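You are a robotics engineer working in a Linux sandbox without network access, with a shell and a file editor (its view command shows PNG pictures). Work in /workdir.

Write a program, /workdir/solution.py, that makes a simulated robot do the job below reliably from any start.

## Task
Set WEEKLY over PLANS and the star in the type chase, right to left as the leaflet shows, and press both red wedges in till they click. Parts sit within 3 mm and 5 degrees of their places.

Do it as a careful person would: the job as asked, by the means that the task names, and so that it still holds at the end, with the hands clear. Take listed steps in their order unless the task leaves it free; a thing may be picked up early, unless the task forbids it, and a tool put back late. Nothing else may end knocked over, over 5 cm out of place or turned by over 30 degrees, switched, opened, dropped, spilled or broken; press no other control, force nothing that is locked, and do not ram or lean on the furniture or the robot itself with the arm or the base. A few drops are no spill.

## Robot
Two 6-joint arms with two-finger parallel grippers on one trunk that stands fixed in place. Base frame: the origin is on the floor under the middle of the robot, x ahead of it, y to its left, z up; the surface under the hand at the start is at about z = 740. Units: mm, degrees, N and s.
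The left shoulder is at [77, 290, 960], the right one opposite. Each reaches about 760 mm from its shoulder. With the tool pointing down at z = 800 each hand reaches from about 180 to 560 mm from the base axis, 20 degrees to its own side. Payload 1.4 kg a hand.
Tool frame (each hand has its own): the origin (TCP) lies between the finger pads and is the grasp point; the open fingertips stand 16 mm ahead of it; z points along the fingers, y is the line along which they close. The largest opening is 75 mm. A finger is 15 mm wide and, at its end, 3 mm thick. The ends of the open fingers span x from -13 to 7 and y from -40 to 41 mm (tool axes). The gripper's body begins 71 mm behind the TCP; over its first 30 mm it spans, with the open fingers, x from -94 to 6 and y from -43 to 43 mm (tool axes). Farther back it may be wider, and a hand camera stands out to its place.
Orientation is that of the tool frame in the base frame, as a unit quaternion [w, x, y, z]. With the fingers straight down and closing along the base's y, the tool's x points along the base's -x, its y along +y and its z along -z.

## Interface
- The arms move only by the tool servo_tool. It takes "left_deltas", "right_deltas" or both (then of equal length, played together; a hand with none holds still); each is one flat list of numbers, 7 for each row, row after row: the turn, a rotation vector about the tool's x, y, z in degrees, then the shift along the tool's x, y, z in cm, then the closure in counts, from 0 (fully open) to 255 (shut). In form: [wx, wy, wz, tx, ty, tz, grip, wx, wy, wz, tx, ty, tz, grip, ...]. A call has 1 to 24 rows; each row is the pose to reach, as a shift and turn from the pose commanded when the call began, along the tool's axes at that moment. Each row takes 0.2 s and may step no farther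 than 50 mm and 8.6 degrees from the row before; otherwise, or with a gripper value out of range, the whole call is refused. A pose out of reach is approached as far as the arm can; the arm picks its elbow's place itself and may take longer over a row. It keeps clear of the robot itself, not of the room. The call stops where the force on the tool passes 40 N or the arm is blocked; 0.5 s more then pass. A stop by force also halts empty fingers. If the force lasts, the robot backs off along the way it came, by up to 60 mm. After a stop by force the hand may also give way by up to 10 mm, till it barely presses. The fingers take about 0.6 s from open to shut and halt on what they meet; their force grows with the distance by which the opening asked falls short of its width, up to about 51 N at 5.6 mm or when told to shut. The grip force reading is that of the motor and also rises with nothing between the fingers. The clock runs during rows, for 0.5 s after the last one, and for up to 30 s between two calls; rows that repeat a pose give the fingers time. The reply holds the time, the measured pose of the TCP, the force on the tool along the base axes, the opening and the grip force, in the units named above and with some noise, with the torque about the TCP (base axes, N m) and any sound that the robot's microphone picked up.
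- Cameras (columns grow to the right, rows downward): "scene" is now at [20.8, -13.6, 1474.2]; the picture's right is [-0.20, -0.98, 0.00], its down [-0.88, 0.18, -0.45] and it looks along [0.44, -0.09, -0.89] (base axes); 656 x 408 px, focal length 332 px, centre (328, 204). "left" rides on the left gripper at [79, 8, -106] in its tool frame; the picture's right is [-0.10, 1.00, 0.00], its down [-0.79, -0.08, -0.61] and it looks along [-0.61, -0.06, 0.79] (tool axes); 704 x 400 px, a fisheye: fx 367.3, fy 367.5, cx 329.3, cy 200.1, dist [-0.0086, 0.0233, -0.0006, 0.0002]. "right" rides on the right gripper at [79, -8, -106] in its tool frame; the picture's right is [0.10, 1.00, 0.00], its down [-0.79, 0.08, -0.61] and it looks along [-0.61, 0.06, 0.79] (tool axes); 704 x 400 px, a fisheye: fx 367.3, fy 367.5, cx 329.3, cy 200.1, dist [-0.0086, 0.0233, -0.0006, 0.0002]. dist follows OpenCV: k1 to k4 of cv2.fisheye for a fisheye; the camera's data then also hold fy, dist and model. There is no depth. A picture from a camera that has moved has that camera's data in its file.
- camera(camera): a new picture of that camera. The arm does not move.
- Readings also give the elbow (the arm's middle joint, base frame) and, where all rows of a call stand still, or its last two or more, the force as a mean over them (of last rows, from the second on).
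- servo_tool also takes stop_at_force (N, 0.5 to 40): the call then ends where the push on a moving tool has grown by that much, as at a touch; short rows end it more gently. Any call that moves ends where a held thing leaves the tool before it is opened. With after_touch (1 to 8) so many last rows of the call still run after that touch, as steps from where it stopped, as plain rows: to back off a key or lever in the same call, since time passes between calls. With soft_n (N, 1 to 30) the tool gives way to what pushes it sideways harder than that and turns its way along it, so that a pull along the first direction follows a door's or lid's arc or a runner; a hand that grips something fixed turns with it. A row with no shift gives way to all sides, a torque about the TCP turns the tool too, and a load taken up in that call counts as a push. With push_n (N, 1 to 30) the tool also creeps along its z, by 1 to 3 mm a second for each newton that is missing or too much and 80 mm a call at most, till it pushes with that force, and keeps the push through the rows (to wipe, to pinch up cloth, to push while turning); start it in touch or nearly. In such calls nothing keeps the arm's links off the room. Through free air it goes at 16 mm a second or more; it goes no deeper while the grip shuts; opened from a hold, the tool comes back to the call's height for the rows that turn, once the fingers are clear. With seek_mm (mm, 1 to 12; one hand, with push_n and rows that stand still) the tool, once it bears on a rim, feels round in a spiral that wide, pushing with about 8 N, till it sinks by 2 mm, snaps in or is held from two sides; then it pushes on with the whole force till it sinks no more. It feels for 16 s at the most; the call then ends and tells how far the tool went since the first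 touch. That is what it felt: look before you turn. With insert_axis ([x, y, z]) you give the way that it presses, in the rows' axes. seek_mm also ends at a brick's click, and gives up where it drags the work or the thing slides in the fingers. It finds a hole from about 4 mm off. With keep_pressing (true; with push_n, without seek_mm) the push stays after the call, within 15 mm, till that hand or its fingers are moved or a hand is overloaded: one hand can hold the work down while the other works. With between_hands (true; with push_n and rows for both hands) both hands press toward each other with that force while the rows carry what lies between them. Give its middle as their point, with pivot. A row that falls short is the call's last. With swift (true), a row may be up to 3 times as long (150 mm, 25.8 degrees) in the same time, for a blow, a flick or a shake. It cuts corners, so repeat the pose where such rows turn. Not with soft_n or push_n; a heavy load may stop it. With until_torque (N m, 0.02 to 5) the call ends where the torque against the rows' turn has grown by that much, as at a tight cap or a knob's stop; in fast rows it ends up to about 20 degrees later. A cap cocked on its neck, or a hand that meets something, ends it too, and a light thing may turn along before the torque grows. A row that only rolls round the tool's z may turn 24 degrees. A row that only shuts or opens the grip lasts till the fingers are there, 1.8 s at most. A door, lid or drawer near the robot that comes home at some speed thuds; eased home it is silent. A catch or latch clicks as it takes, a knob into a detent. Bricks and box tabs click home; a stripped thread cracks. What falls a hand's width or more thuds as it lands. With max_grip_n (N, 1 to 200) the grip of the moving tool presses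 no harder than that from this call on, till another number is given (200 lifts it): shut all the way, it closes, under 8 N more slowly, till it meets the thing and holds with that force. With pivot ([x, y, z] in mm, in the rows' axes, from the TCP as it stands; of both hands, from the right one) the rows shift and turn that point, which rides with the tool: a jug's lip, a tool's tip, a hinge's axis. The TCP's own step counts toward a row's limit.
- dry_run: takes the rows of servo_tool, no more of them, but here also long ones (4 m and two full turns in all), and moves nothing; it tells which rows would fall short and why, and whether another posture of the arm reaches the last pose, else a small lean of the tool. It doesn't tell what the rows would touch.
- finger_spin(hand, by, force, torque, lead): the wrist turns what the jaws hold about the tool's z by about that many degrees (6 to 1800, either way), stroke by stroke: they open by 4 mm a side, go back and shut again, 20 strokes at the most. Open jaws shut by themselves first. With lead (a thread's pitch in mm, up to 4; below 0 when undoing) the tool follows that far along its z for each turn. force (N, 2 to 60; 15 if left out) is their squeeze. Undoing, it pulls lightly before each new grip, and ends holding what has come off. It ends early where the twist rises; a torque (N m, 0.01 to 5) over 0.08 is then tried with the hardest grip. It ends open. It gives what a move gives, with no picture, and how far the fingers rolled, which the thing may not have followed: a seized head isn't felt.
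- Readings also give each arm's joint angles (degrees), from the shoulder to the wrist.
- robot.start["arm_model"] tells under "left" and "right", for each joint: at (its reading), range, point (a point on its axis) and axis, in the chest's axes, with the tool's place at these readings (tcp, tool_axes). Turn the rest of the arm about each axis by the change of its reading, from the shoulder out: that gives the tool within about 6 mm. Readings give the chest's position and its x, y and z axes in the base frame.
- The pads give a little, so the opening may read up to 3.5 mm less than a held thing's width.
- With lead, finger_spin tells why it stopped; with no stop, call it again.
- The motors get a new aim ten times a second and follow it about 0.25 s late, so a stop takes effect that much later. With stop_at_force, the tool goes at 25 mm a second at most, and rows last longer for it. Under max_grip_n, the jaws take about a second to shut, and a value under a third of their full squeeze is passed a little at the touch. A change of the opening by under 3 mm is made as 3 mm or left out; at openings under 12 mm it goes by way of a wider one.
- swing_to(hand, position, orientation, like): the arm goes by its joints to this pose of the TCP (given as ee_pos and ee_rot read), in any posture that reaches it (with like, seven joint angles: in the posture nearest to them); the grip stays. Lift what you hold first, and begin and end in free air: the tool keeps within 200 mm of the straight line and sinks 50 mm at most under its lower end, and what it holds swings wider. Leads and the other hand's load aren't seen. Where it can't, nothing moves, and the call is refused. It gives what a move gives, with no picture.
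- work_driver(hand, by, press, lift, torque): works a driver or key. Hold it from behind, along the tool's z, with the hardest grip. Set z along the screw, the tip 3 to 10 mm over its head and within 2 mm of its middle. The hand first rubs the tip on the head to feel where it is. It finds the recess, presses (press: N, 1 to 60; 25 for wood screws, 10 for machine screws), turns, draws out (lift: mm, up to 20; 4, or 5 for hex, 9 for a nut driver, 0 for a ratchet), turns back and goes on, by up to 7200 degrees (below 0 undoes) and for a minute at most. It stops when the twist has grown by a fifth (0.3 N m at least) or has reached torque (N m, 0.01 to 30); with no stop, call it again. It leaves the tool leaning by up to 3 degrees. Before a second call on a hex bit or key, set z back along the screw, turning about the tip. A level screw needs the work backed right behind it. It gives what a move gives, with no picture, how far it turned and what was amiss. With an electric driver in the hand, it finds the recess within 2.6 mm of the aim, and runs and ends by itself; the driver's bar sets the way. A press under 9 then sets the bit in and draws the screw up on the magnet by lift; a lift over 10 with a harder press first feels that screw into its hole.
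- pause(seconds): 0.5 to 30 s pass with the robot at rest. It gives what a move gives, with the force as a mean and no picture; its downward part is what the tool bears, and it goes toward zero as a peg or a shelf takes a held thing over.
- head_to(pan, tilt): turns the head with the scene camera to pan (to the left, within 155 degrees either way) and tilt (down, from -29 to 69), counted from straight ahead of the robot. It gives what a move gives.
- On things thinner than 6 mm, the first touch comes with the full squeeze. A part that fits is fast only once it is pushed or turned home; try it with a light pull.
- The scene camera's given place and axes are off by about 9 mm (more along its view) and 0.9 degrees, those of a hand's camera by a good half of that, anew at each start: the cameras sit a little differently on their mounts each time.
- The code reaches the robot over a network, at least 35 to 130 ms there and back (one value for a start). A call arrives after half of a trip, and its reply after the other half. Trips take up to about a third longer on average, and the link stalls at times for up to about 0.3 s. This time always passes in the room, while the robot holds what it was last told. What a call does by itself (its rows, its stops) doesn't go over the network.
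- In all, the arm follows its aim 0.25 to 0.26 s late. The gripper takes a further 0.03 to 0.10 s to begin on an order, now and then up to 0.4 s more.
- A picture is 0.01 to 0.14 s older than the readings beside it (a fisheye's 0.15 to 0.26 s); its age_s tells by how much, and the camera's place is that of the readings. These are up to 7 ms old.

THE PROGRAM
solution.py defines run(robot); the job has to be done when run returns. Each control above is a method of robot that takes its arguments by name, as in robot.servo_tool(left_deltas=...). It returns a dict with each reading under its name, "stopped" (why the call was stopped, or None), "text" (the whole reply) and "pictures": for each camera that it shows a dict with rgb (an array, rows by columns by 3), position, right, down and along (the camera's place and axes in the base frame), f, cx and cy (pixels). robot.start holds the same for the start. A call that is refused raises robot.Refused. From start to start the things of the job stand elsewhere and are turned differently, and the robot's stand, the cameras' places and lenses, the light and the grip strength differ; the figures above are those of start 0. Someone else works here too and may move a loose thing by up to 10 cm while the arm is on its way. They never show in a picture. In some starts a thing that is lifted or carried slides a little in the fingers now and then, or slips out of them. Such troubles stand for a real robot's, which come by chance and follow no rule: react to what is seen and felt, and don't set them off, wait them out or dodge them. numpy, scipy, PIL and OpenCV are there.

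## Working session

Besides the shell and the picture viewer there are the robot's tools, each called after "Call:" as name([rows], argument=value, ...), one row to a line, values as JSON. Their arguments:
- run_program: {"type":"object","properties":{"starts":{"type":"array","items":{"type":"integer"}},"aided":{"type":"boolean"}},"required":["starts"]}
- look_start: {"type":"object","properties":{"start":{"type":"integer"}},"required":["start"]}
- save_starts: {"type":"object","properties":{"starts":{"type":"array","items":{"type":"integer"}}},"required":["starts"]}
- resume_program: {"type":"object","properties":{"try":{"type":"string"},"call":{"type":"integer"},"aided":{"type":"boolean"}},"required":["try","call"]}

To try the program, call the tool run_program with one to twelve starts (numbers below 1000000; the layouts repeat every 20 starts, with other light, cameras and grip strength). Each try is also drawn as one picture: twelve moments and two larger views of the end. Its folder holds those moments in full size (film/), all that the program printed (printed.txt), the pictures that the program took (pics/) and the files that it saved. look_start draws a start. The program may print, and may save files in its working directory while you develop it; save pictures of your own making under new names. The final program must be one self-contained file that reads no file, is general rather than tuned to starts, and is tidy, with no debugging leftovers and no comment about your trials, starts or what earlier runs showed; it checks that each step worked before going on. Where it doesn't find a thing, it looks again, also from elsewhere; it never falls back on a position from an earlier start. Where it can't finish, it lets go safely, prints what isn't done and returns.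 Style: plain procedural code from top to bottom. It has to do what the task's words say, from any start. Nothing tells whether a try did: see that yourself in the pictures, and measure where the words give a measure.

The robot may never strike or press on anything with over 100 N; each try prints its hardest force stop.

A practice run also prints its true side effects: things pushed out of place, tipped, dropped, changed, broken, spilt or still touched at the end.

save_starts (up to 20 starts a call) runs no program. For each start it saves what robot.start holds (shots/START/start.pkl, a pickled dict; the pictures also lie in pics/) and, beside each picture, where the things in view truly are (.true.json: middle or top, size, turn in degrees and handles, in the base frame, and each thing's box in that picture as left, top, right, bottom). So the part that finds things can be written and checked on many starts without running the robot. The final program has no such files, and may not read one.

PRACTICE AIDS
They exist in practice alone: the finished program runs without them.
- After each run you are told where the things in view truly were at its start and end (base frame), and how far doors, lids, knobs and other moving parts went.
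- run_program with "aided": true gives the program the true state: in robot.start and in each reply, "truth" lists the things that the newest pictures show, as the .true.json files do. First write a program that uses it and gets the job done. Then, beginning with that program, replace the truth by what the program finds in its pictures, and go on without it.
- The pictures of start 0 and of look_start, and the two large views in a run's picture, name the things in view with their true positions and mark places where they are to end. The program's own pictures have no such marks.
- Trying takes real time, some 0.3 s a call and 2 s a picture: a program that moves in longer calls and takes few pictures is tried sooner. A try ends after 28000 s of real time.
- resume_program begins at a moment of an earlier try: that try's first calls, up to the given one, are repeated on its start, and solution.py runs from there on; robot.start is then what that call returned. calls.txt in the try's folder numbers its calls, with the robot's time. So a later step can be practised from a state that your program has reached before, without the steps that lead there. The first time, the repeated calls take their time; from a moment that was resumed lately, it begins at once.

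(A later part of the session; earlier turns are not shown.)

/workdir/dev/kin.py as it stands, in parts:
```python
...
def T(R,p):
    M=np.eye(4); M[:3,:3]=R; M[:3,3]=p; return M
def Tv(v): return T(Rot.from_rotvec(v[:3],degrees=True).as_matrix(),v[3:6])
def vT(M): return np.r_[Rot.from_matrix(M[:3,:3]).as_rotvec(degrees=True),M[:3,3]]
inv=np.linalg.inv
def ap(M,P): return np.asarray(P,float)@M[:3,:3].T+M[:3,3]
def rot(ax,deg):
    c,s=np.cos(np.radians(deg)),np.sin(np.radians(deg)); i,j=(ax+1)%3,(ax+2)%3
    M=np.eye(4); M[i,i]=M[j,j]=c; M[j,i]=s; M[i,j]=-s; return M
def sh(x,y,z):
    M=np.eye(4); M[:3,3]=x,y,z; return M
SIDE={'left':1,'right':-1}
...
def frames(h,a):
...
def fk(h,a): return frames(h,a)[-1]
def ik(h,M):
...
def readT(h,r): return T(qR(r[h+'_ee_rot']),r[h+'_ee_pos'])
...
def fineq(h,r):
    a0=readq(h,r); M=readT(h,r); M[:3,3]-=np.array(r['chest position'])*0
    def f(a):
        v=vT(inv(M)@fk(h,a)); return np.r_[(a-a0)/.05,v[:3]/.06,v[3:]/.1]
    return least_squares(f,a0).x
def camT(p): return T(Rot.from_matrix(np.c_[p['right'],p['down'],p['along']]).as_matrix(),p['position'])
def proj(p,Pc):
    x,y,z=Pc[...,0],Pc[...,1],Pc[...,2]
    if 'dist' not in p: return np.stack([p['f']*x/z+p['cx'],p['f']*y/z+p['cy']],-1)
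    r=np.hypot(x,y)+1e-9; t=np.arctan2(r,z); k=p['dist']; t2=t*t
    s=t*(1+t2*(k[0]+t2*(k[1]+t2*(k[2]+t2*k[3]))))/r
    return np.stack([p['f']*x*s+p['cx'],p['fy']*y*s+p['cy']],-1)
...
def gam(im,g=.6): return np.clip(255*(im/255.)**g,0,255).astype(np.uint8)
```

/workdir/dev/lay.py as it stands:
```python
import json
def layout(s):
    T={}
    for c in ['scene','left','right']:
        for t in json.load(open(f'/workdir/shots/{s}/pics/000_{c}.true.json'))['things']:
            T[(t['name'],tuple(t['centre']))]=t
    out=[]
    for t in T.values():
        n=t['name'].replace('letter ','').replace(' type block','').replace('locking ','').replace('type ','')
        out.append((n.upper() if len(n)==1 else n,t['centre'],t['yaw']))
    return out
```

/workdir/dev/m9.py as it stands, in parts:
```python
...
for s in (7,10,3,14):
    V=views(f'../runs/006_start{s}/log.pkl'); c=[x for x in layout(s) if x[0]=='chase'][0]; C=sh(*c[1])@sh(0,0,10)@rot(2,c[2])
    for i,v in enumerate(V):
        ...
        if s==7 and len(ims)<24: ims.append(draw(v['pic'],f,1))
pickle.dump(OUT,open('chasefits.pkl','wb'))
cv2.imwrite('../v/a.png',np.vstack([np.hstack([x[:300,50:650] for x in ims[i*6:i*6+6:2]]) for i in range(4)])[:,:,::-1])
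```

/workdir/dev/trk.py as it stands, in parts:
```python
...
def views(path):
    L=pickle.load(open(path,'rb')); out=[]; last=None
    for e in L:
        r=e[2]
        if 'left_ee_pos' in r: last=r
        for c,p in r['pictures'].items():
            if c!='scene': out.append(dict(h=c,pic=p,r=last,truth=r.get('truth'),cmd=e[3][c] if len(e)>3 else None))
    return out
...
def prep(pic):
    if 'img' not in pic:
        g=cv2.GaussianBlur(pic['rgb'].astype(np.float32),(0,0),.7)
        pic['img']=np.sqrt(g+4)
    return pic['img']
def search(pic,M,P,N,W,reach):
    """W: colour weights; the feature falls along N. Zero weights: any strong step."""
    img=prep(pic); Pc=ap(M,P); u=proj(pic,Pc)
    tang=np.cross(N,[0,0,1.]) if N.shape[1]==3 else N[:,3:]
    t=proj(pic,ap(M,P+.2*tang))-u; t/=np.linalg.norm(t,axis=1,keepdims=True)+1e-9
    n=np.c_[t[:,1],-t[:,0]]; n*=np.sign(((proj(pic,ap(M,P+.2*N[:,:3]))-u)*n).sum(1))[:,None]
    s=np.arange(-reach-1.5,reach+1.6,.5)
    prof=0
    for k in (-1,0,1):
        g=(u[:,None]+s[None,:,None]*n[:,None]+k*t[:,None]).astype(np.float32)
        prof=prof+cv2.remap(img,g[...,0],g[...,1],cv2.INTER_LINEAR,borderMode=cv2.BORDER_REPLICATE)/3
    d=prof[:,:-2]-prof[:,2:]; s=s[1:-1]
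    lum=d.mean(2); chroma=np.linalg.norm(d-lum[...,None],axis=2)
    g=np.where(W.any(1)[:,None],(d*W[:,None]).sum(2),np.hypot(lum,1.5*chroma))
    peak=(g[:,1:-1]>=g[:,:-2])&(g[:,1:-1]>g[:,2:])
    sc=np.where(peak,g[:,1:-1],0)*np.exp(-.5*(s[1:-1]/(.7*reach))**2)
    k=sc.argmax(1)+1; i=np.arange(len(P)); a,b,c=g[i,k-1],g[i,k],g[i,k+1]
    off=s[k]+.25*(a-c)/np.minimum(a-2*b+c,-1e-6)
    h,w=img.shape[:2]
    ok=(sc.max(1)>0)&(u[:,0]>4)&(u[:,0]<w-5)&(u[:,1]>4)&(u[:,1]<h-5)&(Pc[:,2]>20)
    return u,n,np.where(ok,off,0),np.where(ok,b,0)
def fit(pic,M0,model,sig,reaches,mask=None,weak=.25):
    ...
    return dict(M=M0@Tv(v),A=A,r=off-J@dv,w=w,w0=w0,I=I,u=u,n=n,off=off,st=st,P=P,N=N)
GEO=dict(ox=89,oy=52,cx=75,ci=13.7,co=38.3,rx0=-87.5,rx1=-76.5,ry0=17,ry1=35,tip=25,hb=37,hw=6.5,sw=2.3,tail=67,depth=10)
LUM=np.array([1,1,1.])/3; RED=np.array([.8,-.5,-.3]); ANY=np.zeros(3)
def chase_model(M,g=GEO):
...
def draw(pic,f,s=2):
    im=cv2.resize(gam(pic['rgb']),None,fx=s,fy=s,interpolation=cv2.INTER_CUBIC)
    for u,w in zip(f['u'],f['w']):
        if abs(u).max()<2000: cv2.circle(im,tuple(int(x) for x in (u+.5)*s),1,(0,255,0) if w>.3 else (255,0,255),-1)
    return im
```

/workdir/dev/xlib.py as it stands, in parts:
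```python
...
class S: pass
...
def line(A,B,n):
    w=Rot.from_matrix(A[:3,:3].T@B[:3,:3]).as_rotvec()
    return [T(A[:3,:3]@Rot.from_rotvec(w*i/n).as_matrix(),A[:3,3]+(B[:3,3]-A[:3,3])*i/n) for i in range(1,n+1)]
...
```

View /workdir/v/a.png

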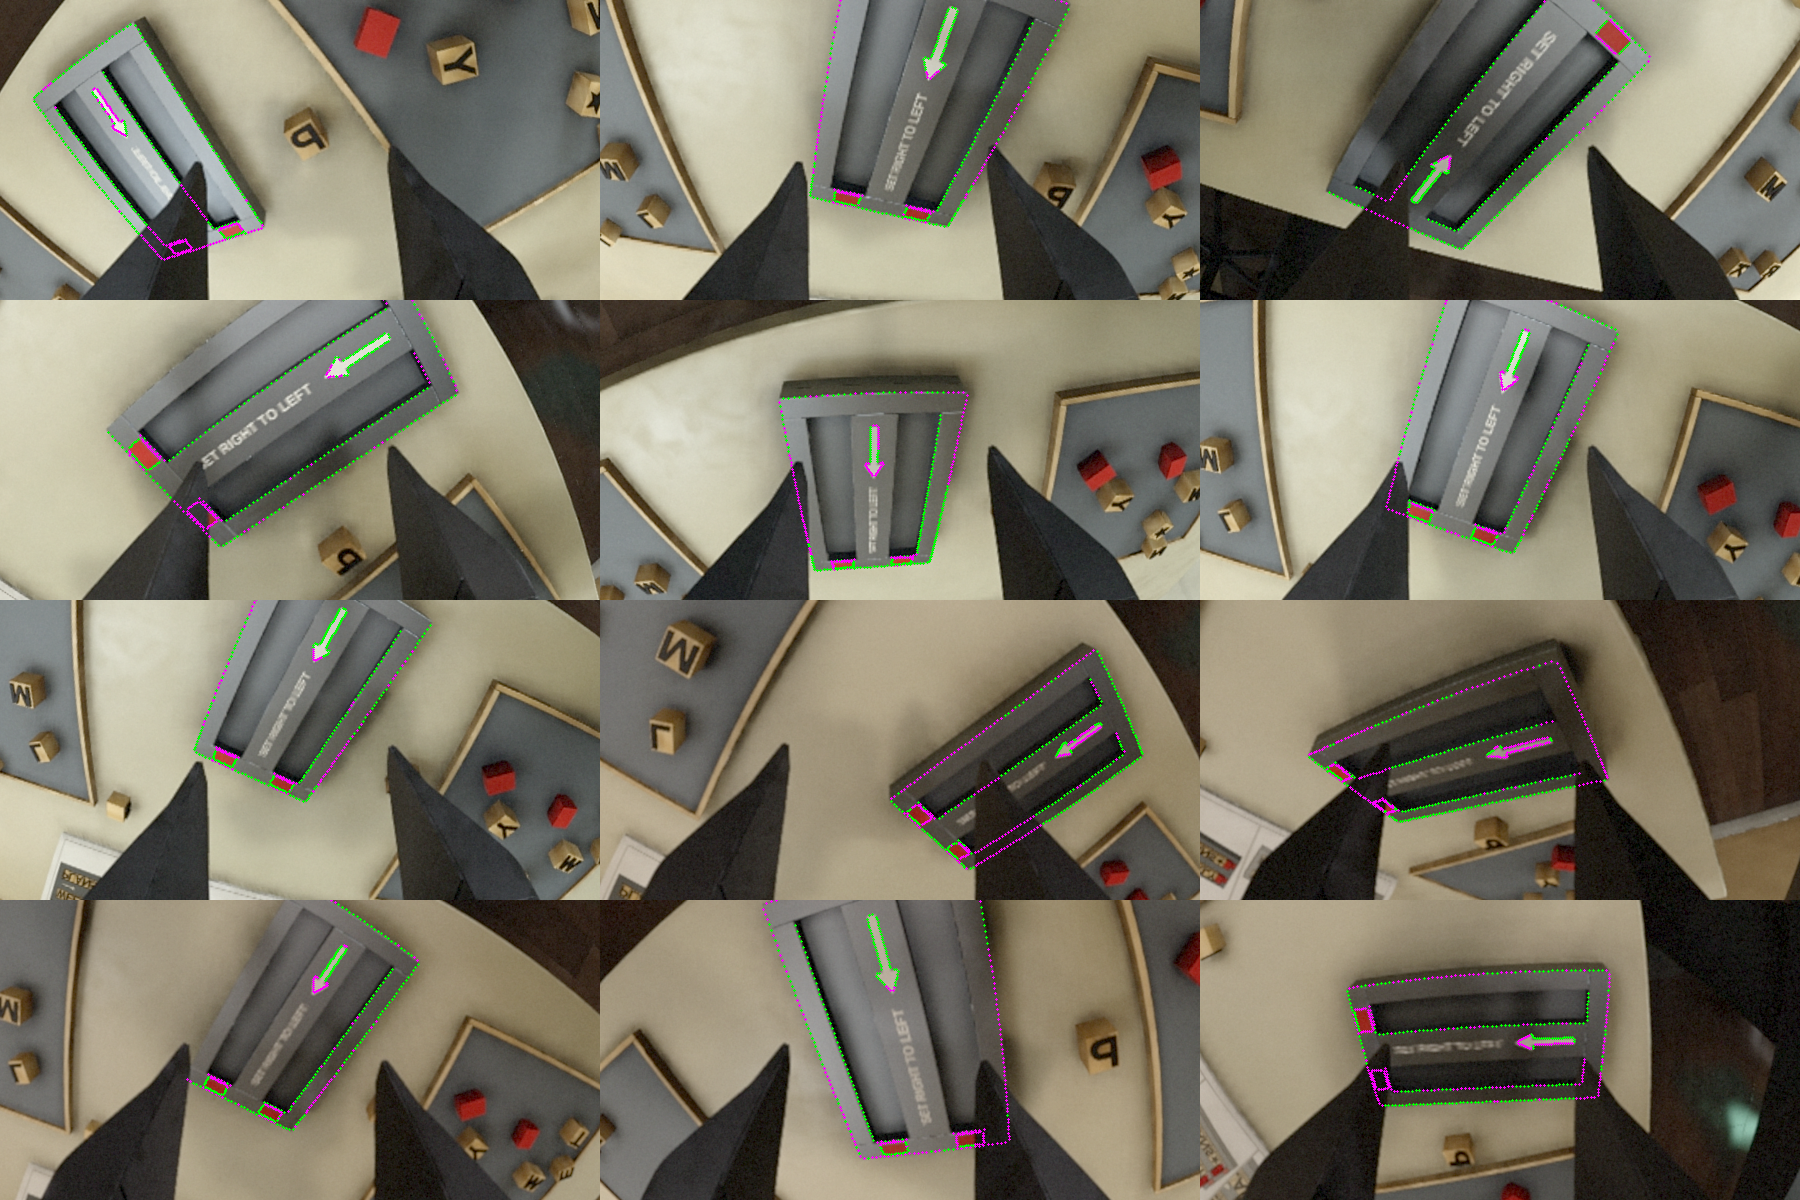

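```bash
cd /workdir/dev && cat > m10.py <<'EOF'
import trk,sys
from trk import *
import scipy.sparse as sp
EXP=float(sys.argv[1]); INTR=int(sys.argv[2])
def prep2(pic):
    if 'img' not in pic:
        x=(pic['rgb'].astype(np.float32)+4)/120
        pic['img']=cv2.GaussianBlur(x**EXP,(0,0),.7)*5.5/EXP
    return pic['img']
trk.prep=prep2
F=pickle.load(open('chasefits.pkl','rb')); D=[]
for s in (7,10,3,14):
    V=views(f'../runs/006_start{s}/log.pkl')
    for (s2,i),(M,w,A) in F.items():
        if s2==s and w>140: D.append(dict(s=s,h=V[i]['h'],pic=V[i]['pic'],M=M))
cams=sorted({(d['s'],d['h']) for d in D}); K={c:np.zeros(5) for c in cams}
keys=[k for k in GEO if k not in('depth','ox')]; cls=['out','ch','red','arr']; bias=np.zeros(4)
def withK(d,k):
    p=dict(d['pic']); p['f']*=1+k[0]; p['fy']*=1+k[0]+k[4]; p['cx']+=k[1]; p['cy']+=k[2]; p['dist']=p['dist']+[k[3],0,0,0]; return p
g=dict(GEO)
for it in range(5):
    nG=len(keys)+4+5*len(cams); H=np.zeros((nG,nG)); b=np.zeros(nG); rs=[]; per={}
    for d in D:
        prep2(d['pic']); kk=K[d['s'],d['h']]; pic=withK(d,kk)
        f=fit(pic,d['M'],lambda M:chase_model(M,g),[30]*3+[100]*3,[2,2]); d['M']=M=f['M']
        P,N,W,I=chase_model(M,g); u,n,off,st=search(pic,M,P,N,W,2.5)
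        ci=np.array([[x.startswith(c) and not x.endswith('s') for c in cls] for x in I],float)
        r=off-ci@bias; w=np.clip((st-.25)/.5,0,1)/(1+(r/.8)**2)**2
        Jp=np.stack([((proj(pic,ap(M@Tv(.05*e),P))-u)*n).sum(1)/.05 for e in np.eye(6)],1)
        Jg=np.zeros((len(P),nG))
        for j,k in enumerate(keys):
            P2=chase_model(M,{**g,k:g[k]+1e-4})[0]
            if len(P2)==len(P): Jg[:,j]=((proj(pic,ap(M,P2))-u)*n).sum(1)/1e-4
        Jg[:,len(keys):len(keys)+4]=ci
        o=len(keys)+4+5*cams.index((d['s'],d['h']))
        if INTR:
          for j in range(5): Jg[:,o+j]=((proj(withK(d,kk+1e-4*np.eye(5)[j]),ap(M,P))-u)*n).sum(1)/1e-4
        App=(Jp.T*w)@Jp; Apg=(Jp.T*w)@Jg; S=np.linalg.solve(App,Apg)
        H+=(Jg.T*w)@Jg-Apg.T@S; b+=(Jg.T*w)@r-S.T@((Jp.T*w)@r); rs.append((np.sum(w*r*r),w.sum()))
        for x,rr,ww in zip(I,r,w): per.setdefault(x,[]).append((rr*ww,ww))
    dx=np.linalg.solve(H+np.eye(nG)*1e-2,b)
    for j,k in enumerate(keys): g[k]+=dx[j]
    bias+=dx[len(keys):len(keys)+4]
    for j,c in enumerate(cams): K[c]=K[c]+dx[len(keys)+4+5*j:][:5]
rs=np.array(rs).sum(0); print(EXP,'rms',np.sqrt(rs[0]/rs[1]),rs[1],{k:round(float(x),2) for k,x in g.items()},bias)
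if INTR:
    for c in cams: print(c,K[c]*[100,1,1,100,100])
print({k:round(float(np.sum(x,0)[0]/np.sum(x,0)[1]),2) for k,x in sorted((str(a),b) for a,b in per.items()) if k[0] in 'oc'})
EOF
(python3 m10.py 0.5 0 & python3 m10.py 1 0; wait); (python3 m10.py 2.2 0 & python3 m10.py 1 1; wait)
```

```text
1.0 rms 0.3153236455996478 19419.50795473059 {'ox': 89.0, 'oy': 51.92, 'cx': 75.52, 'ci': 13.31, 'co': 38.95, 'rx0': -87.19, 'rx1': -77.17, 'ry0': 17.07, 'ry1': 35.26, 'tip': 24.41, 'hb': 36.19, 'hw': 5.89, 'sw': 1.91, 'tail': 66.34, 'depth': 10.0} [0.6  0.62 0.04 0.4 ]
{'ch-1_0': -0.43, 'ch-1_1': -0.02, 'ch-1_2': -0.14, 'ch-1_3': -0.09, 'ch1_0': -0.31, 'ch1_1': 0.04, 'ch1_2': -0.35, 'ch1_3': -0.05, 'out0f': -0.54, 'out0s': 0.1, 'out1f': -0.48, 'out1s': 0.04, 'out2f': -0.49, 'out2s': 0.08, 'out3f': -0.16, 'out3s': -0.05}
0.5 rms 0.3772549435105485 18531.5495488781 {'ox': 89.0, 'oy': 51.93, 'cx': 75.56, 'ci': 13.34, 'co': 38.94, 'rx0': -87.26, 'rx1': -77.37, 'ry0': 17.14, 'ry1': 35.22, 'tip': 24.4, 'hb': 36.17, 'hw': 5.91, 'sw': 1.93, 'tail': 66.33, 'depth': 10.0} [ 0.77  0.83 -0.01  0.52]
{'ch-1_0': -0.54, 'ch-1_1': -0.09, 'ch-1_2': -0.19, 'ch-1_3': -0.03, 'ch1_0': -0.32, 'ch1_1': -0.04, 'ch1_2': -0.48, 'ch1_3': -0.01, 'out0f': -0.64, 'out0s': 0.12, 'out1f': -0.63, 'out1s': 0.05, 'out2f': -0.68, 'out2s': 0.1, 'out3f': -0.08, 'out3s': -0.05}
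1.0 rms 0.3211569347008707 19136.39994815959 {'ox': 89.0, 'oy': 51.9, 'cx': 75.52, 'ci': 13.31, 'co': 38.94, 'rx0': -87.21, 'rx1': -77.19, 'ry0': 17.07, 'ry1': 35.24, 'tip': 24.43, 'hb': 36.18, 'hw': 5.88, 'sw': 1.91, 'tail': 66.35, 'depth': 10.0} [0.65 0.63 0.04 0.4 ]
(3, 'left') [ 0.31 -1.47 -3.4  -1.26  0.1 ]
(3, 'right') [-0.12  3.72 -1.72 -0.1   0.07]
(7, 'left') [ 0.11  1.77 -3.01 -0.   -0.46]
(7, 'right') [0.91 3.56 0.04 0.04 0.09]
(10, 'left') [-0.3   2.02  0.78  0.15 -0.5 ]
(10, 'right') [ 0.15 -3.21 -2.64 -0.36  0.15]
(14, 'left') [ 0.39 -2.66  1.31 -0.59  0.32]
(14, 'right') [-0.5  -4.43  2.02 -0.01 -0.44]
{'ch-1_0': -0.44, 'ch-1_1': -0.01, 'ch-1_2': -0.16, 'ch-1_3': -0.09, 'ch1_0': -0.31, 'ch1_1': 0.05, 'ch1_2': -0.37, 'ch1_3': -0.05, 'out0f': -0.58, 'out0s': 0.1, 'out1f': -0.52, 'out1s': 0.04, 'out2f': -0.53, 'out2s': 0.08, 'out3f': -0.19, 'out3s': -0.04}
2.2 rms 0.22052171139915627 16108.835728635193 {'ox': 89.0, 'oy': 51.95, 'cx': 75.36, 'ci': 13.38, 'co': 38.75, 'rx0': -87.4, 'rx1': -76.42, 'ry0': 16.53, 'ry1': 35.61, 'tip': 24.02, 'hb': 36.27, 'hw': 6.07, 'sw': 2.0, 'tail': 66.32, 'depth': 10.0} [ 0.11  0.08 -0.44 -0.07]
{'ch-1_0': -0.13, 'ch-1_1': 0.19, 'ch-1_2': 0.03, 'ch-1_3': -0.04, 'ch1_0': -0.14, 'ch1_1': 0.08, 'ch1_2': -0.01, 'ch1_3': 0.01, 'out0f': -0.1, 'out0s': 0.01, 'out1f': -0.11, 'out1s': -0.0, 'out2f': -0.04, 'out2s': -0.01, 'out3f': -0.09, 'out3s': -0.01}
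```

```bash
cd /workdir/dev && python3 - <<'EOF'
s=open('trk.py').read()
s=s.replace("""        g=cv2.GaussianBlur(pic['rgb'].astype(np.float32),(0,0),.7)
        pic['img']=np.sqrt(g+4)""","""        pic['img']=cv2.GaussianBlur(((pic['rgb'].astype(np.float32)+4)/120)**2.2,(0,0),.7)""")
s=s.replace("""    peak=(g[:,1:-1]""","""    lev=prof.mean(2); lev=cv2.blur(lev,(9,1))[:,1:-1]; gain=2.5/(lev+.01)**.77
    peak=(g[:,1:-1]""")
s=s.replace("sc=np.where(peak,g[:,1:-1],0)","sc=np.where(peak,(g*gain)[:,1:-1],0)").replace("np.where(ok,b,0)","np.where(ok,b*gain[i,k],0)")
i=s.index('GEO=dict'); j=s.index('\n',i)
s=s[:i]+"GEO=dict(ox=89.1,oy=52,cx=75.35,ci=13.4,co=38.7,rx0=-87.3,rx1=-76.6,ry0=16.8,ry1=35.3,tip=24.1,hb=36.3,hw=6.05,sw=2,tail=66.3,depth=10)"+s[j:]
open('trk.py','w').write(s)
EOF
cat > m11.py <<'EOF'
from trk import *
from lay import *
F=pickle.load(open('chasefits.pkl','rb')); D=[]
for s in (7,10,3,14):
    V=views(f'../runs/006_start{s}/log.pkl'); c=[x for x in layout(s) if x[0]=='chase'][0]; C=sh(*c[1])@sh(0,0,10)@rot(2,c[2])
    for (s2,i),(M,w,A) in F.items():
        if s2!=s: continue
        v=V[i]; f=fit(v['pic'],M,chase_model,[30]*3+[100]*3,[4,3,2,2]); h=v['h']
        a=fineq(h,v['r']); X=inv(readT(h,v['r']))@camT(v['pic'])
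        if f['w'].sum()>130: D.append(dict(s=s,i=i,h=h,M=f['M'],A=f['A'],a=a,X=X,C=C,e=ik(h,v['cmd'])-a,w=f['w'].sum()))
pickle.dump(D,open('obs.pkl','wb')); print(len(D))
EOF
python3 m11.py; cat > m12.py <<'EOF'
from kin import *
D=pickle.load(open('obs.pkl','rb'))
def torque(h,a):
    F=frames(h,a); pts=[(1,[0,0,132],1.5),(2,[120,0,50],1.0),(3,[10,0,-50],.45),(4,[0,0,-20],.4),(6,[-35,0,-95],.8)]
    t=np.zeros(6); ax=[2,1,1,1,0,2]
    for j in range(6):
        for k,p,m in pts:
            if k>=j: t[j]+=np.cross(ap(F[k],p)-F[j][:3,3],[0,0,-9.81*m])@F[j][:3,ax[j]]/1000
    return t
for d in D: d['t']=torque(d['h'],d['a']); d['L']=np.linalg.cholesky(d['A']).T; d['cov']=inv(d['A'])*.3**2
print('sd meas',np.median([np.sqrt(np.diag(d['cov'])) for d in D],0))
def run(mode,verbose=False):
  allr=[]
  for s in (7,10,3,14):
    E=[d for d in D if d['s']==s]
    def res(x,raw=False):
        R=[]; C=E[0]['C']@Tv([0,0,x[0],x[1],x[2],0])
        for d in E:
            y=x[3:33] if d['h']=='left' else x[33:63]
            a=d['a']+y[:6]
            if 'f' in mode: a=a+y[12:18]*d['t']
            if 'b' in mode: a=a+y[18:24]*np.tanh(d['t']/.05)
            if 'e' in mode: a=a+y[24:30]*np.clip(d['e'],-1,1)
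            M=inv(fk(d['h'],a)@d['X']@Tv(y[6:12]))@C
            v=vT(inv(d['M'])@M); R.append(v if raw else np.linalg.solve(np.linalg.cholesky(d['cov']+np.diag([.05]*3+[.2]*3)**2),v))
        if raw: return np.array(R)
        pr=np.r_[[3]*6,[.5]*3,[4]*3,[1]*18]
        return np.r_[np.ravel(R),x[:3]/.3,x[3:33]/pr,x[33:]/pr]
    x=least_squares(res,np.zeros(63),loss='soft_l1',max_nfev=12).x
    r=res(x,True); allr.append(r)
    if verbose:
      for y in (x[3:33],x[33:]): print(s,'off',y[:6],'X',y[6:12],'\n     flex',y[12:18],'bl',y[18:24],'e',y[24:30])
  r=np.vstack(allr); print(mode,'rms',np.sqrt((r**2).mean(0)),'med',np.median(abs(r),0))
import sys
for m in sys.argv[1:]: run(m,m in('f','fbe'))
EOF
(python3 m12.py o f > a.txt & python3 m12.py fe fbe > b.txt; wait; cat a.txt b.txt)
```

```text
97
sd meas [0.07 0.07 0.03 0.05 0.04 0.1 ]
o rms [0.53 0.85 0.21 1.99 1.59 1.39] med [0.24 0.39 0.17 0.94 0.72 0.91]
7 off [ 0.45  0.03  0.06  0.07 -1.43  0.58] X [-0.04 -1.33 -0.85 -0.33  0.05 -0.02] 
     flex [-0.   -0.05  0.18  0.21  0.04  0.  ] bl [-0. -0.  0. -0. -0.  0.] e [-0.  0. -0. -0.  0. -0.]
7 off [ 0.25  0.13 -0.01  0.09 -0.37  0.28] X [-0.32 -0.32 -0.1  -0.19  0.22  0.18] 
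     flex [ 0.    0.02 -0.05  0.15  0.08 -0.  ] bl [0. 0. 0. 0. 0. 0.] e [0. 0. 0. 0. 0. 0.]
10 off [ 0.76  0.02  0.07  0.35  1.   -0.7 ] X [-0.11 -0.04  0.51  0.12  0.03 -0.05] 
     flex [ 0.   -0.07  0.42  0.02  0.04  0.  ] bl [-0. -0.  0. -0.  0.  0.] e [0. 0. 0. 0. 0. 0.]
10 off [-0.04  0.1  -0.01 -0.5  -0.84 -0.11] X [ 0.16  0.18 -0.18  0.17 -0.02  0.09] 
     flex [-0.    0.03 -0.01  0.09 -0.04 -0.  ] bl [0. 0. 0. 0. 0. 0.] e [0. 0. 0. 0. 0. 0.]
3 off [1.09 0.08 0.02 0.58 0.68 0.26] X [ 0.33 -0.14 -0.33 -0.04  0.04 -0.14] 
     flex [-0.   -0.04  0.24  0.18  0.05 -0.  ] bl [ 0. -0.  0.  0.  0. -0.] e [-0.  0.  0.  0. -0.  0.]
3 off [-1.49 -0.1   0.1   0.59 -0.68 -0.28] X [-0.51 -0.74  0.05 -0.1   0.16 -0.  ] 
     flex [-0.   -0.17  0.58 -0.08 -0.01 -0.  ] bl [0. 0. 0. 0. 0. 0.] e [0. 0. 0. 0. 0. 0.]
14 off [ 0.2  -0.    0.09  0.14  0.04  0.05] X [ 0.04  0.07 -0.05  0.02 -0.   -0.02] 
     flex [-0.   -0.04  0.47  0.03  0.   -0.  ] bl [-0.  0. -0. -0. -0.  0.] e [-0.  0. -0. -0. -0.  0.]
14 off [-0.37  0.01  0.06  0.15 -0.11 -0.05] X [ 0.03 -0.11  0.04 -0.02  0.02 -0.01] 
     flex [-0.   -0.09  0.33  0.04  0.   -0.  ] bl [0. 0. 0. 0. 0. 0.] e [0. 0. 0. 0. 0. 0.]
f rms [1.54 1.45 1.15 5.42 3.13 2.41] med [0.98 0.67 0.25 1.72 1.7  1.62]
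sd meas [0.07 0.07 0.03 0.05 0.04 0.1 ]
fe rms [1.48 1.56 0.7  5.44 4.52 1.74] med [0.77 0.65 0.19 1.12 1.43 0.83]
7 off [ 0.71 -0.29  0.14  0.43 -2.07  0.9 ] X [ 0.25 -1.06  0.32 -0.83  0.31  0.04] 
     flex [ 0.    0.03  0.04 -0.18  0.05  0.01] bl [-0.   -0.29  0.14  0.17  0.19  0.15] e [-0.52  0.09  0.26  0.05 -0.12 -0.09]
7 off [ 0.28 -0.03 -0.11  0.29 -0.61  0.51] X [-0.46 -0.33  0.22 -0.44  0.64  0.54] 
     flex [ 0.    0.05 -0.05  0.24 -0.02 -0.01] bl [-0.   -0.03 -0.11  0.08  0.08 -0.1 ] e [-0.28 -0.19 -0.17 -0.21 -0.13 -0.07]
10 off [ 0.36  0.01  0.09  0.52  0.99 -1.06] X [ 0.07 -0.1   0.76  0.18  0.01 -0.1 ] 
     flex [ 0.   -0.12  0.55  0.02  0.02  0.  ] bl [0.   0.01 0.09 0.17 0.11 0.04] e [-0.13 -0.18 -0.15  0.17  0.2  -0.16]
10 off [ 0.22  0.06 -0.01 -0.57 -1.11 -0.09] X [ 0.35  0.21 -0.3   0.21 -0.06  0.07] 
     flex [-0.    0.04 -0.04 -0.01 -0.02 -0.  ] bl [-0.    0.06 -0.01  0.15 -0.17 -0.01] e [-0.28 -0.05  0.14 -0.05 -0.16  0.03]
3 off [0.65 0.02 0.04 0.19 0.37 0.26] X [ 0.08  0.19 -0.22  0.01  0.02 -0.03] 
     flex [-0.   -0.04  0.28  0.03  0.02 -0.  ] bl [-0.    0.02  0.04  0.2   0.13 -0.  ] e [ 0.03 -0.06  0.06  0.    0.07 -0.06]
3 off [-0.53 -0.03  0.14  0.24 -0.29 -0.18] X [-0.19 -0.34  0.09 -0.05  0.04 -0.01] 
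     flex [-0.   -0.23  0.69 -0.02  0.    0.  ] bl [ 0.   -0.03  0.14 -0.17  0.01  0.  ] e [-0.01 -0.01 -0.02  0.09  0.16  0.13]
14 off [ 0.27 -0.    0.08  0.14  0.09  0.06] X [ 0.05  0.13 -0.05  0.02  0.   -0.02] 
     flex [-0.   -0.01  0.46  0.03  0.   -0.  ] bl [ 0.   -0.    0.08  0.14  0.01 -0.  ] e [ 0.01  0.05 -0.08  0.06  0.06  0.03]
14 off [-0.47 -0.01  0.05  0.17 -0.16 -0.04] X [ 0.05 -0.16  0.04 -0.04  0.02 -0.01] 
     flex [ 0.   -0.06  0.25  0.01  0.   -0.  ] bl [-0.   -0.01  0.05  0.09  0.01 -0.01] e [ 0.01 -0.1   0.05  0.    0.02 -0.06]
fbe rms [1.3  1.48 0.92 6.07 5.49 2.61] med [1.04 0.58 0.19 1.31 1.36 1.1 ]
```

```bash
cd /workdir/dev && python3 - <<'EOF'
s=open('m12.py').read()
s=s.replace("x=least_squares(res,np.zeros(63),loss='soft_l1',max_nfev=12).x","""x=np.zeros(63); n=6*len(E)
    for it in range(4):
        r0=res(x); J=np.stack([(res(x+1e-3*e)-r0)/1e-3 for e in np.eye(63)],1); dx=0*x
        for k in range(10):
            rr=r0+J@dx; w=np.ones(len(rr)); q=(rr[:n].reshape(-1,6)**2).mean(1)
            if k: w[:n]=np.repeat(1/(1+q/max(4,2*np.median(q))),6)
            dx=-np.linalg.solve((J.T*w)@J,(J.T*w)@r0)
        x=x+dx""").replace("m in('f','fbe')","m in('fbe',)")
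open('m12.py','w').write(s)
EOF
export OMP_NUM_THREADS=1 OPENBLAS_NUM_THREADS=1; (python3 m12.py o f fb > a.txt & python3 m12.py fe fbe > b.txt; wait; cat a.txt b.txt)
```

```text
sd meas [0.07 0.07 0.03 0.05 0.04 0.1 ]
o rms [0.28 0.27 0.2  1.36 1.17 1.22] med [0.19 0.14 0.14 0.78 0.55 0.75]
f rms [0.26 0.27 0.19 1.31 0.98 1.03] med [0.16 0.13 0.13 0.63 0.47 0.63]
fb rms [0.26 0.27 0.18 1.27 0.95 1.01] med [0.15 0.12 0.13 0.6  0.42 0.64]
sd meas [0.07 0.07 0.03 0.05 0.04 0.1 ]
fe rms [0.21 0.26 0.12 0.92 0.71 0.86] med [0.11 0.13 0.08 0.37 0.3  0.46]
7 off [ 1.13 -1.08  0.86  0.   -2.69  0.23] X [ 0.18 -0.15  0.06 -5.95  1.25  0.03] 
     flex [ 0.    0.08 -0.05  0.29  1.58  0.01] bl [ 0.   -0.12  0.1   0.18  0.03  0.26] e [-0.36 -0.07  0.06  0.06 -0.14 -0.12]
7 off [ 0.1  -0.76 -0.38 -0.28 -0.66  0.93] X [-0.01  0.13  0.27 -2.57  3.22  2.12] 
     flex [ 0.    0.07  0.18  0.47 -1.48 -0.01] bl [ 0.   -0.08 -0.04  0.06  0.13 -0.1 ] e [-0.43 -0.11 -0.04 -0.13 -0.23 -0.11]
10 off [ 1.38  6.77 -3.89  7.22  1.39 -3.91] X [-0.26 -0.17 -0.12  2.45 -5.64 -5.67] 
     flex [ 0.   -0.29 -0.45  2.13 -2.14  0.05] bl [ 0.    0.75 -0.43 -0.    0.11  0.97] e [-0.5  -0.04  0.15 -0.01 -0.01 -0.08]
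10 off [ 1.12 -1.51  1.19 -1.3  -2.3  -0.7 ] X [ 0.43 -0.02 -0.15  2.31 -1.07  2.12] 
     flex [ 0.    0.12 -0.08  0.95 -0.9  -0.05] bl [ 0.   -0.17  0.13  0.02  0.06 -1.03] e [-0.36 -0.19 -0.12 -0.06 -0.2  -0.15]
3 off [ 1.28  2.42 -1.28  2.71  0.64  0.5 ] X [ 0.18 -0.02  0.03 -2.81 -0.61 -3.61] 
     flex [ 0.   -0.11 -0.01  0.48  2.19 -0.03] bl [ 0.    0.27 -0.14  0.08 -0.22 -0.48] e [-0.49 -0.03  0.07  0.05 -0.1  -0.06]
3 off [-2.06  3.52 -2.68  5.94 -1.38 -0.95] X [ 0.13 -0.26 -0.06 -2.4   3.84 -9.09] 
     flex [ 0.   -0.08 -0.11  1.71  0.11  0.08] bl [ 0.    0.39 -0.3  -0.27 -0.23  1.63] e [-0.55 -0.24  0.06  0.03  0.06 -0.35]
14 off [1.06 4.1  1.24 7.57 0.8  0.82] X [-1.15  0.08 -0.15  4.17 -2.55 -0.4 ] 
     flex [ 0.   -0.06 -1.39 -1.41  0.96  0.03] bl [ 0.    0.46  0.14  0.6  -0.76  0.71] e [-1.51 -0.06 -0.06 -0.01 -0.41  0.15]
14 off [-0.58  2.31 -2.28  2.42 -0.29 -0.37] X [ 0.1  -0.05 -0.01 -0.57  4.14 -5.48] 
     flex [ 0.   -0.07  0.17 -0.34 -0.08  0.  ] bl [ 0.    0.26 -0.25  0.15 -0.07  0.1 ] e [-0.51 -0.12  0.02 -0.07 -0.18 -0.04]
fbe rms [0.21 0.26 0.11 0.87 0.69 0.85] med [0.11 0.13 0.08 0.32 0.32 0.44]
```

```bash
cd /workdir/dev && cat > m13.py <<'EOF'
from trk import *
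V=views('../runs/006_start7/log.pkl')
ims=[]
for i in (26,27,28,29):
    v=V[i]; print(v['h'],v['r'][v['h']+'_width'])
    im=cv2.resize(gam(v['pic']['rgb'],.45)[130:400,40:600],None,fx=3 if i==26 else 1,fy=3 if i==26 else 1,interpolation=cv2.INTER_CUBIC); ims.append(im)
a=ims[0]
for x in range(50,600,50): cv2.putText(a,str(x),((x-40)*3,14),0,.5,(255,0,0)); cv2.line(a,((x-40)*3+1,0),((x-40)*3+1,20),(255,0,0))
for y in range(150,400,25): cv2.putText(a,str(y),(0,(y-130)*3),0,.5,(255,0,0)); cv2.line(a,(0,(y-130)*3+1),(20,(y-130)*3+1),(255,0,0))
cv2.imwrite('../v/a.png',np.vstack([a,np.hstack(ims[1:])])[:,:,::-1])
EOF
python3 m13.py
```

```text
right 75.0
right 50.0
right 25.0
right 0.0
```

View /workdir/v/a.png

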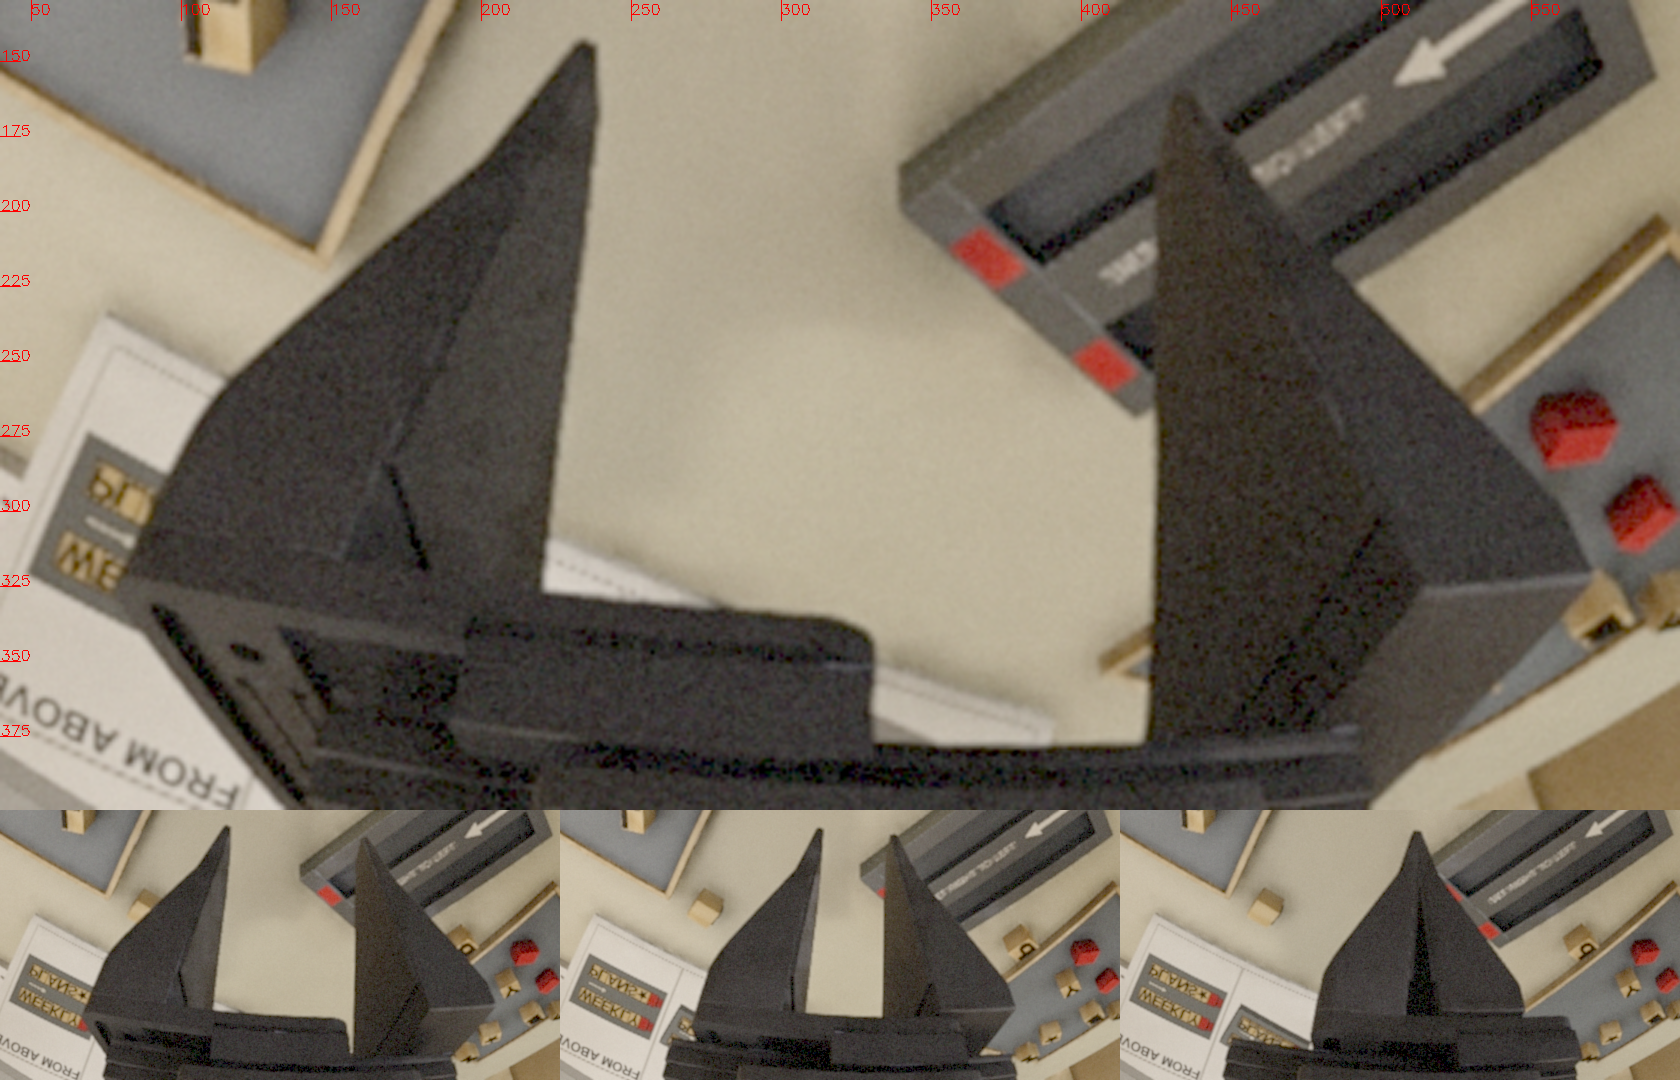

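```bash
cd /workdir/dev && cat > m14.py <<'EOF'
from trk import *
def ray(p,u):
    m=np.array([(u[0]-p['cx'])/p['f'],(u[1]-p['cy'])/p['fy']]); td=np.linalg.norm(m); t=td; k=p['dist']
    for i in range(8): t=td/(1+t*t*(k[0]+t*t*(k[1]+t*t*(k[2]+t*t*k[3]))))
    return np.r_[m/td*np.sin(t),np.cos(t)]
V7=views('../runs/006_start7/log.pkl')
v=V7[26]; X=inv(readT('right',v['r']))@camT(v['pic'])@sh(-2.5,3.2,2.1); print(X)
px=[(80,325,85),(110,264,100),(201,182,130),(231,144,147),(238,145,147),(239.5,168,153),(220,327,150),(220,327,85),(315,336,85),(330,343,85),(331,377,85),
    (422,377,150),(425.5,183,153),(431,160,147),(436,160,147),(461,200,130),(557,295,100),(571,320,85)]
side=np.array([-1]*11+[1]*7)
VX=np.array([ap(X,ray(v['pic'],p[:2])*p[2]/np.cos(np.arctan(abs(p[0]-329)/367))) for p in px]); VX[:,1]-=side*37.5
edges=[(0,1),(1,2),(2,3),(3,4),(4,5),(5,6),(7,8),(9,10),(11,12),(12,13),(13,14),(14,15),(15,16),(16,17)]
def fmodel(VX,w):
    Q=VX+np.outer(side,[0,w/2,0]); P=[];N=[];I=[]
    for k,(a,b) in enumerate(edges):
        n={(3,4):2,(13,14):2,(4,5):6,(12,13):6,(9,10):6,(16,17):8}.get((a,b),16)
        t=(np.arange(n)+.5)/n; t=.5+(t-.5)*(.6 if n==2 else .85)
        if (a,b)==(5,6): t=t*.8
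        if (a,b)==(11,12): t=1-t*.7
        d=Q[b]-Q[a]; d=d/np.linalg.norm(d); p=Q[a]+t[:,None]*(Q[b]-Q[a])
        nn=np.cross(p-[79,0,-106],d); nn/=np.linalg.norm(nn,axis=1,keepdims=True)
        P.append(p); N.append(np.c_[-nn,np.tile(d,(n,1))]); I+=[k]*n
    P=np.vstack(P); return P,np.vstack(N),np.tile(-LUM,(len(P),1)),np.array(I)
G=[]
for s in (7,10,3,14):
    V=views(f'../runs/006_start{s}/log.pkl')
    for h in SIDE:
        E=[v for v in V if v['h']==h]; G.append((s,h,E[:5]+E[6:12:2]))
for s in range(20):
    if s in (7,10,3,14): continue
    d=pickle.load(open(f'../shots/{s}/start.pkl','rb'))
    for h in SIDE: G.append((s,h,[dict(h=h,pic=d['pictures'][h],r=d)]))
def G0(g): v=g[2][0]; return inv(camT(v['pic']))@readT(v['h'],v['r'])
def wid(v): return v['r'][v['h']+'_width']
dl=np.zeros((len(G),6)); sig=np.array([.3]*3+[3.]*3); V0=VX.copy()
def initpose(gi):
    g=G[gi]; v=g[2][0]; M0=G0(g); best=None
    for dx in (-5,0,5):
      for dy in (-5,0,5):
        f=fit(v['pic'],M0@sh(dx,dy,0),lambda M:fmodel(VX,wid(v)),[.1,.1,.1,5,5,5],[14,8,4,3])
        if best is None or f['w'].sum()>best['w'].sum(): best=f
    dl[gi]=vT(best['M']@inv(M0))
for stage in range(2):
  use=[1] if stage==0 else range(len(G))
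  if stage==0: dl[1]=[0,0,0,2.5,-3.2,-2.1]
  else:
    for gi in use: initpose(gi)
  for reach in ([14,10,8,6,4,3] if stage==0 else [6,5,4,3,3,2,2,2]):
    nv=VX.size; n=nv+6*len(G); H=np.zeros((n,n)); b=np.zeros(n); tot=[]
    for gi in use:
      g=G[gi]
      for v in g[2]:
        M=Tv(dl[gi])@G0(g); P,N,W,I=fmodel(VX,wid(v)); u,nn,off,st=search(v['pic'],M,P,N,W,reach)
        w=np.clip((st-.25)/.5,0,1)/(1+(off/(reach*.4))**2)**2/.3**2/4
        J=np.zeros((len(P),n))
        for j in range(nv):
            V2=VX.copy(); V2.flat[j]+=.01; J[:,j]=((proj(v['pic'],ap(M,fmodel(V2,wid(v))[0]))-u)*nn).sum(1)/.01
        for j in range(6): J[:,nv+6*gi+j]=((proj(v['pic'],ap(Tv(dl[gi]+.01*np.eye(6)[j])@G0(g),P))-u)*nn).sum(1)/.01
        H+=(J.T*w)@J; b+=(J.T*w)@off; tot.append([np.sum(w*off**2),w.sum(),len(w)])
    pr=np.r_[np.full(nv,1/25.**2),np.tile(1/sig**2,len(G))]; damp=np.r_[np.full(nv,1/3.**2),np.zeros(6*len(G))]
    dx=np.linalg.solve(H+np.diag(pr+damp),b-pr*np.r_[(VX-V0).ravel(),dl.ravel()])
    VX=VX+dx[:nv].reshape(-1,3); dl+=dx[nv:].reshape(-1,6); t=np.sum(tot,0); print(reach,round(np.sqrt(t[0]/t[1]),2),round(t[1]*.36/t[2],2),end=' | ')
print(); print(VX); print('mean',dl.mean(0),'sd',dl.std(0)); print(-dl[:8])
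pickle.dump((VX,dl,[(g[0],g[1]) for g in G]),open('fing.pkl','wb'))
ims=[]
for gi,k in ((0,1),(0,3),(1,4),(3,2),(9,0),(20,0)):
    v=G[gi][2][k]; f=fit(v['pic'],Tv(dl[gi])@G0(G[gi]),lambda M:fmodel(VX,wid(v)),[1e-3]*6,[2]); ims.append(draw(v['pic'],f,1)[120:,40:640])
cv2.imwrite('../v/a.png',np.vstack([np.hstack(ims[:3]),np.hstack(ims[3:])])[:,:,::-1])
EOF
export OMP_NUM_THREADS=1 OPENBLAS_NUM_THREADS=1; time python3 m14.py
```

```text
[[   0.1    -0.79   -0.61   74.73]
 [   1.      0.08    0.06   -9.59]
 [   0.     -0.61    0.79 -106.43]
 [   0.      0.      0.      1.  ]]
14 2.45 0.52 | 10 0.79 0.72 | 8 0.61 0.72 | 6 0.5 0.71 | 4 0.4 0.67 | 3 0.34 0.64 | 6 0.76 0.62 | 5 0.57 0.65 | 4 0.47 0.64 | 3 0.38 0.61 | 3 0.37 0.61 | 2 0.28 0.55 | 2 0.27 0.56 | 2 0.26 0.57 | 
[[  4.82 -24.   -67.56]
 [  6.44 -22.86 -50.55]
 [  6.63  -7.16 -13.18]
 [  6.57  -2.51  14.05]
 [  4.5   -0.33  16.1 ]
 [ -8.09   0.09  13.59]
 [-48.23  -1.69 -34.17]
 [  6.07   9.08 -63.97]
 [  5.98  31.54 -63.91]
 [  4.58  35.36 -63.05]
 [  4.5   35.22 -71.39]
 [-59.14   1.98 -45.4 ]
 [ -8.67  -0.67  13.52]
 [  4.22  -0.19  16.46]
 [  5.57   2.43  15.58]
 [  5.32   7.45 -11.42]
 [  6.87  23.77 -54.75]
 [  8.37  22.22 -65.82]]
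mean [-0.01  0.06 -0.01  0.01  0.01  0.01] sd [0.28 0.31 0.28 3.22 2.59 6.05]
[[  0.26  -0.09  -0.05  -5.96   3.83   0.17]
 [  0.08  -0.26   0.21  -2.27   3.15   2.87]
 [ -0.06   0.17  -0.29   1.23  -3.57  -4.3 ]
 [  0.57  -0.13  -0.32   2.41  -0.81   2.6 ]
 [  0.11   0.07   0.08  -3.92  -1.97  -1.55]
 [  0.26  -0.51   0.15  -2.33   3.43 -10.73]
 [ -0.29  -0.33  -0.44   4.28  -2.27  -5.32]
 [  0.23   0.11  -0.66  -2.24   1.89  -3.03]]
real	0m38.854s
user	0m37.946s
sys	0m0.440s
```

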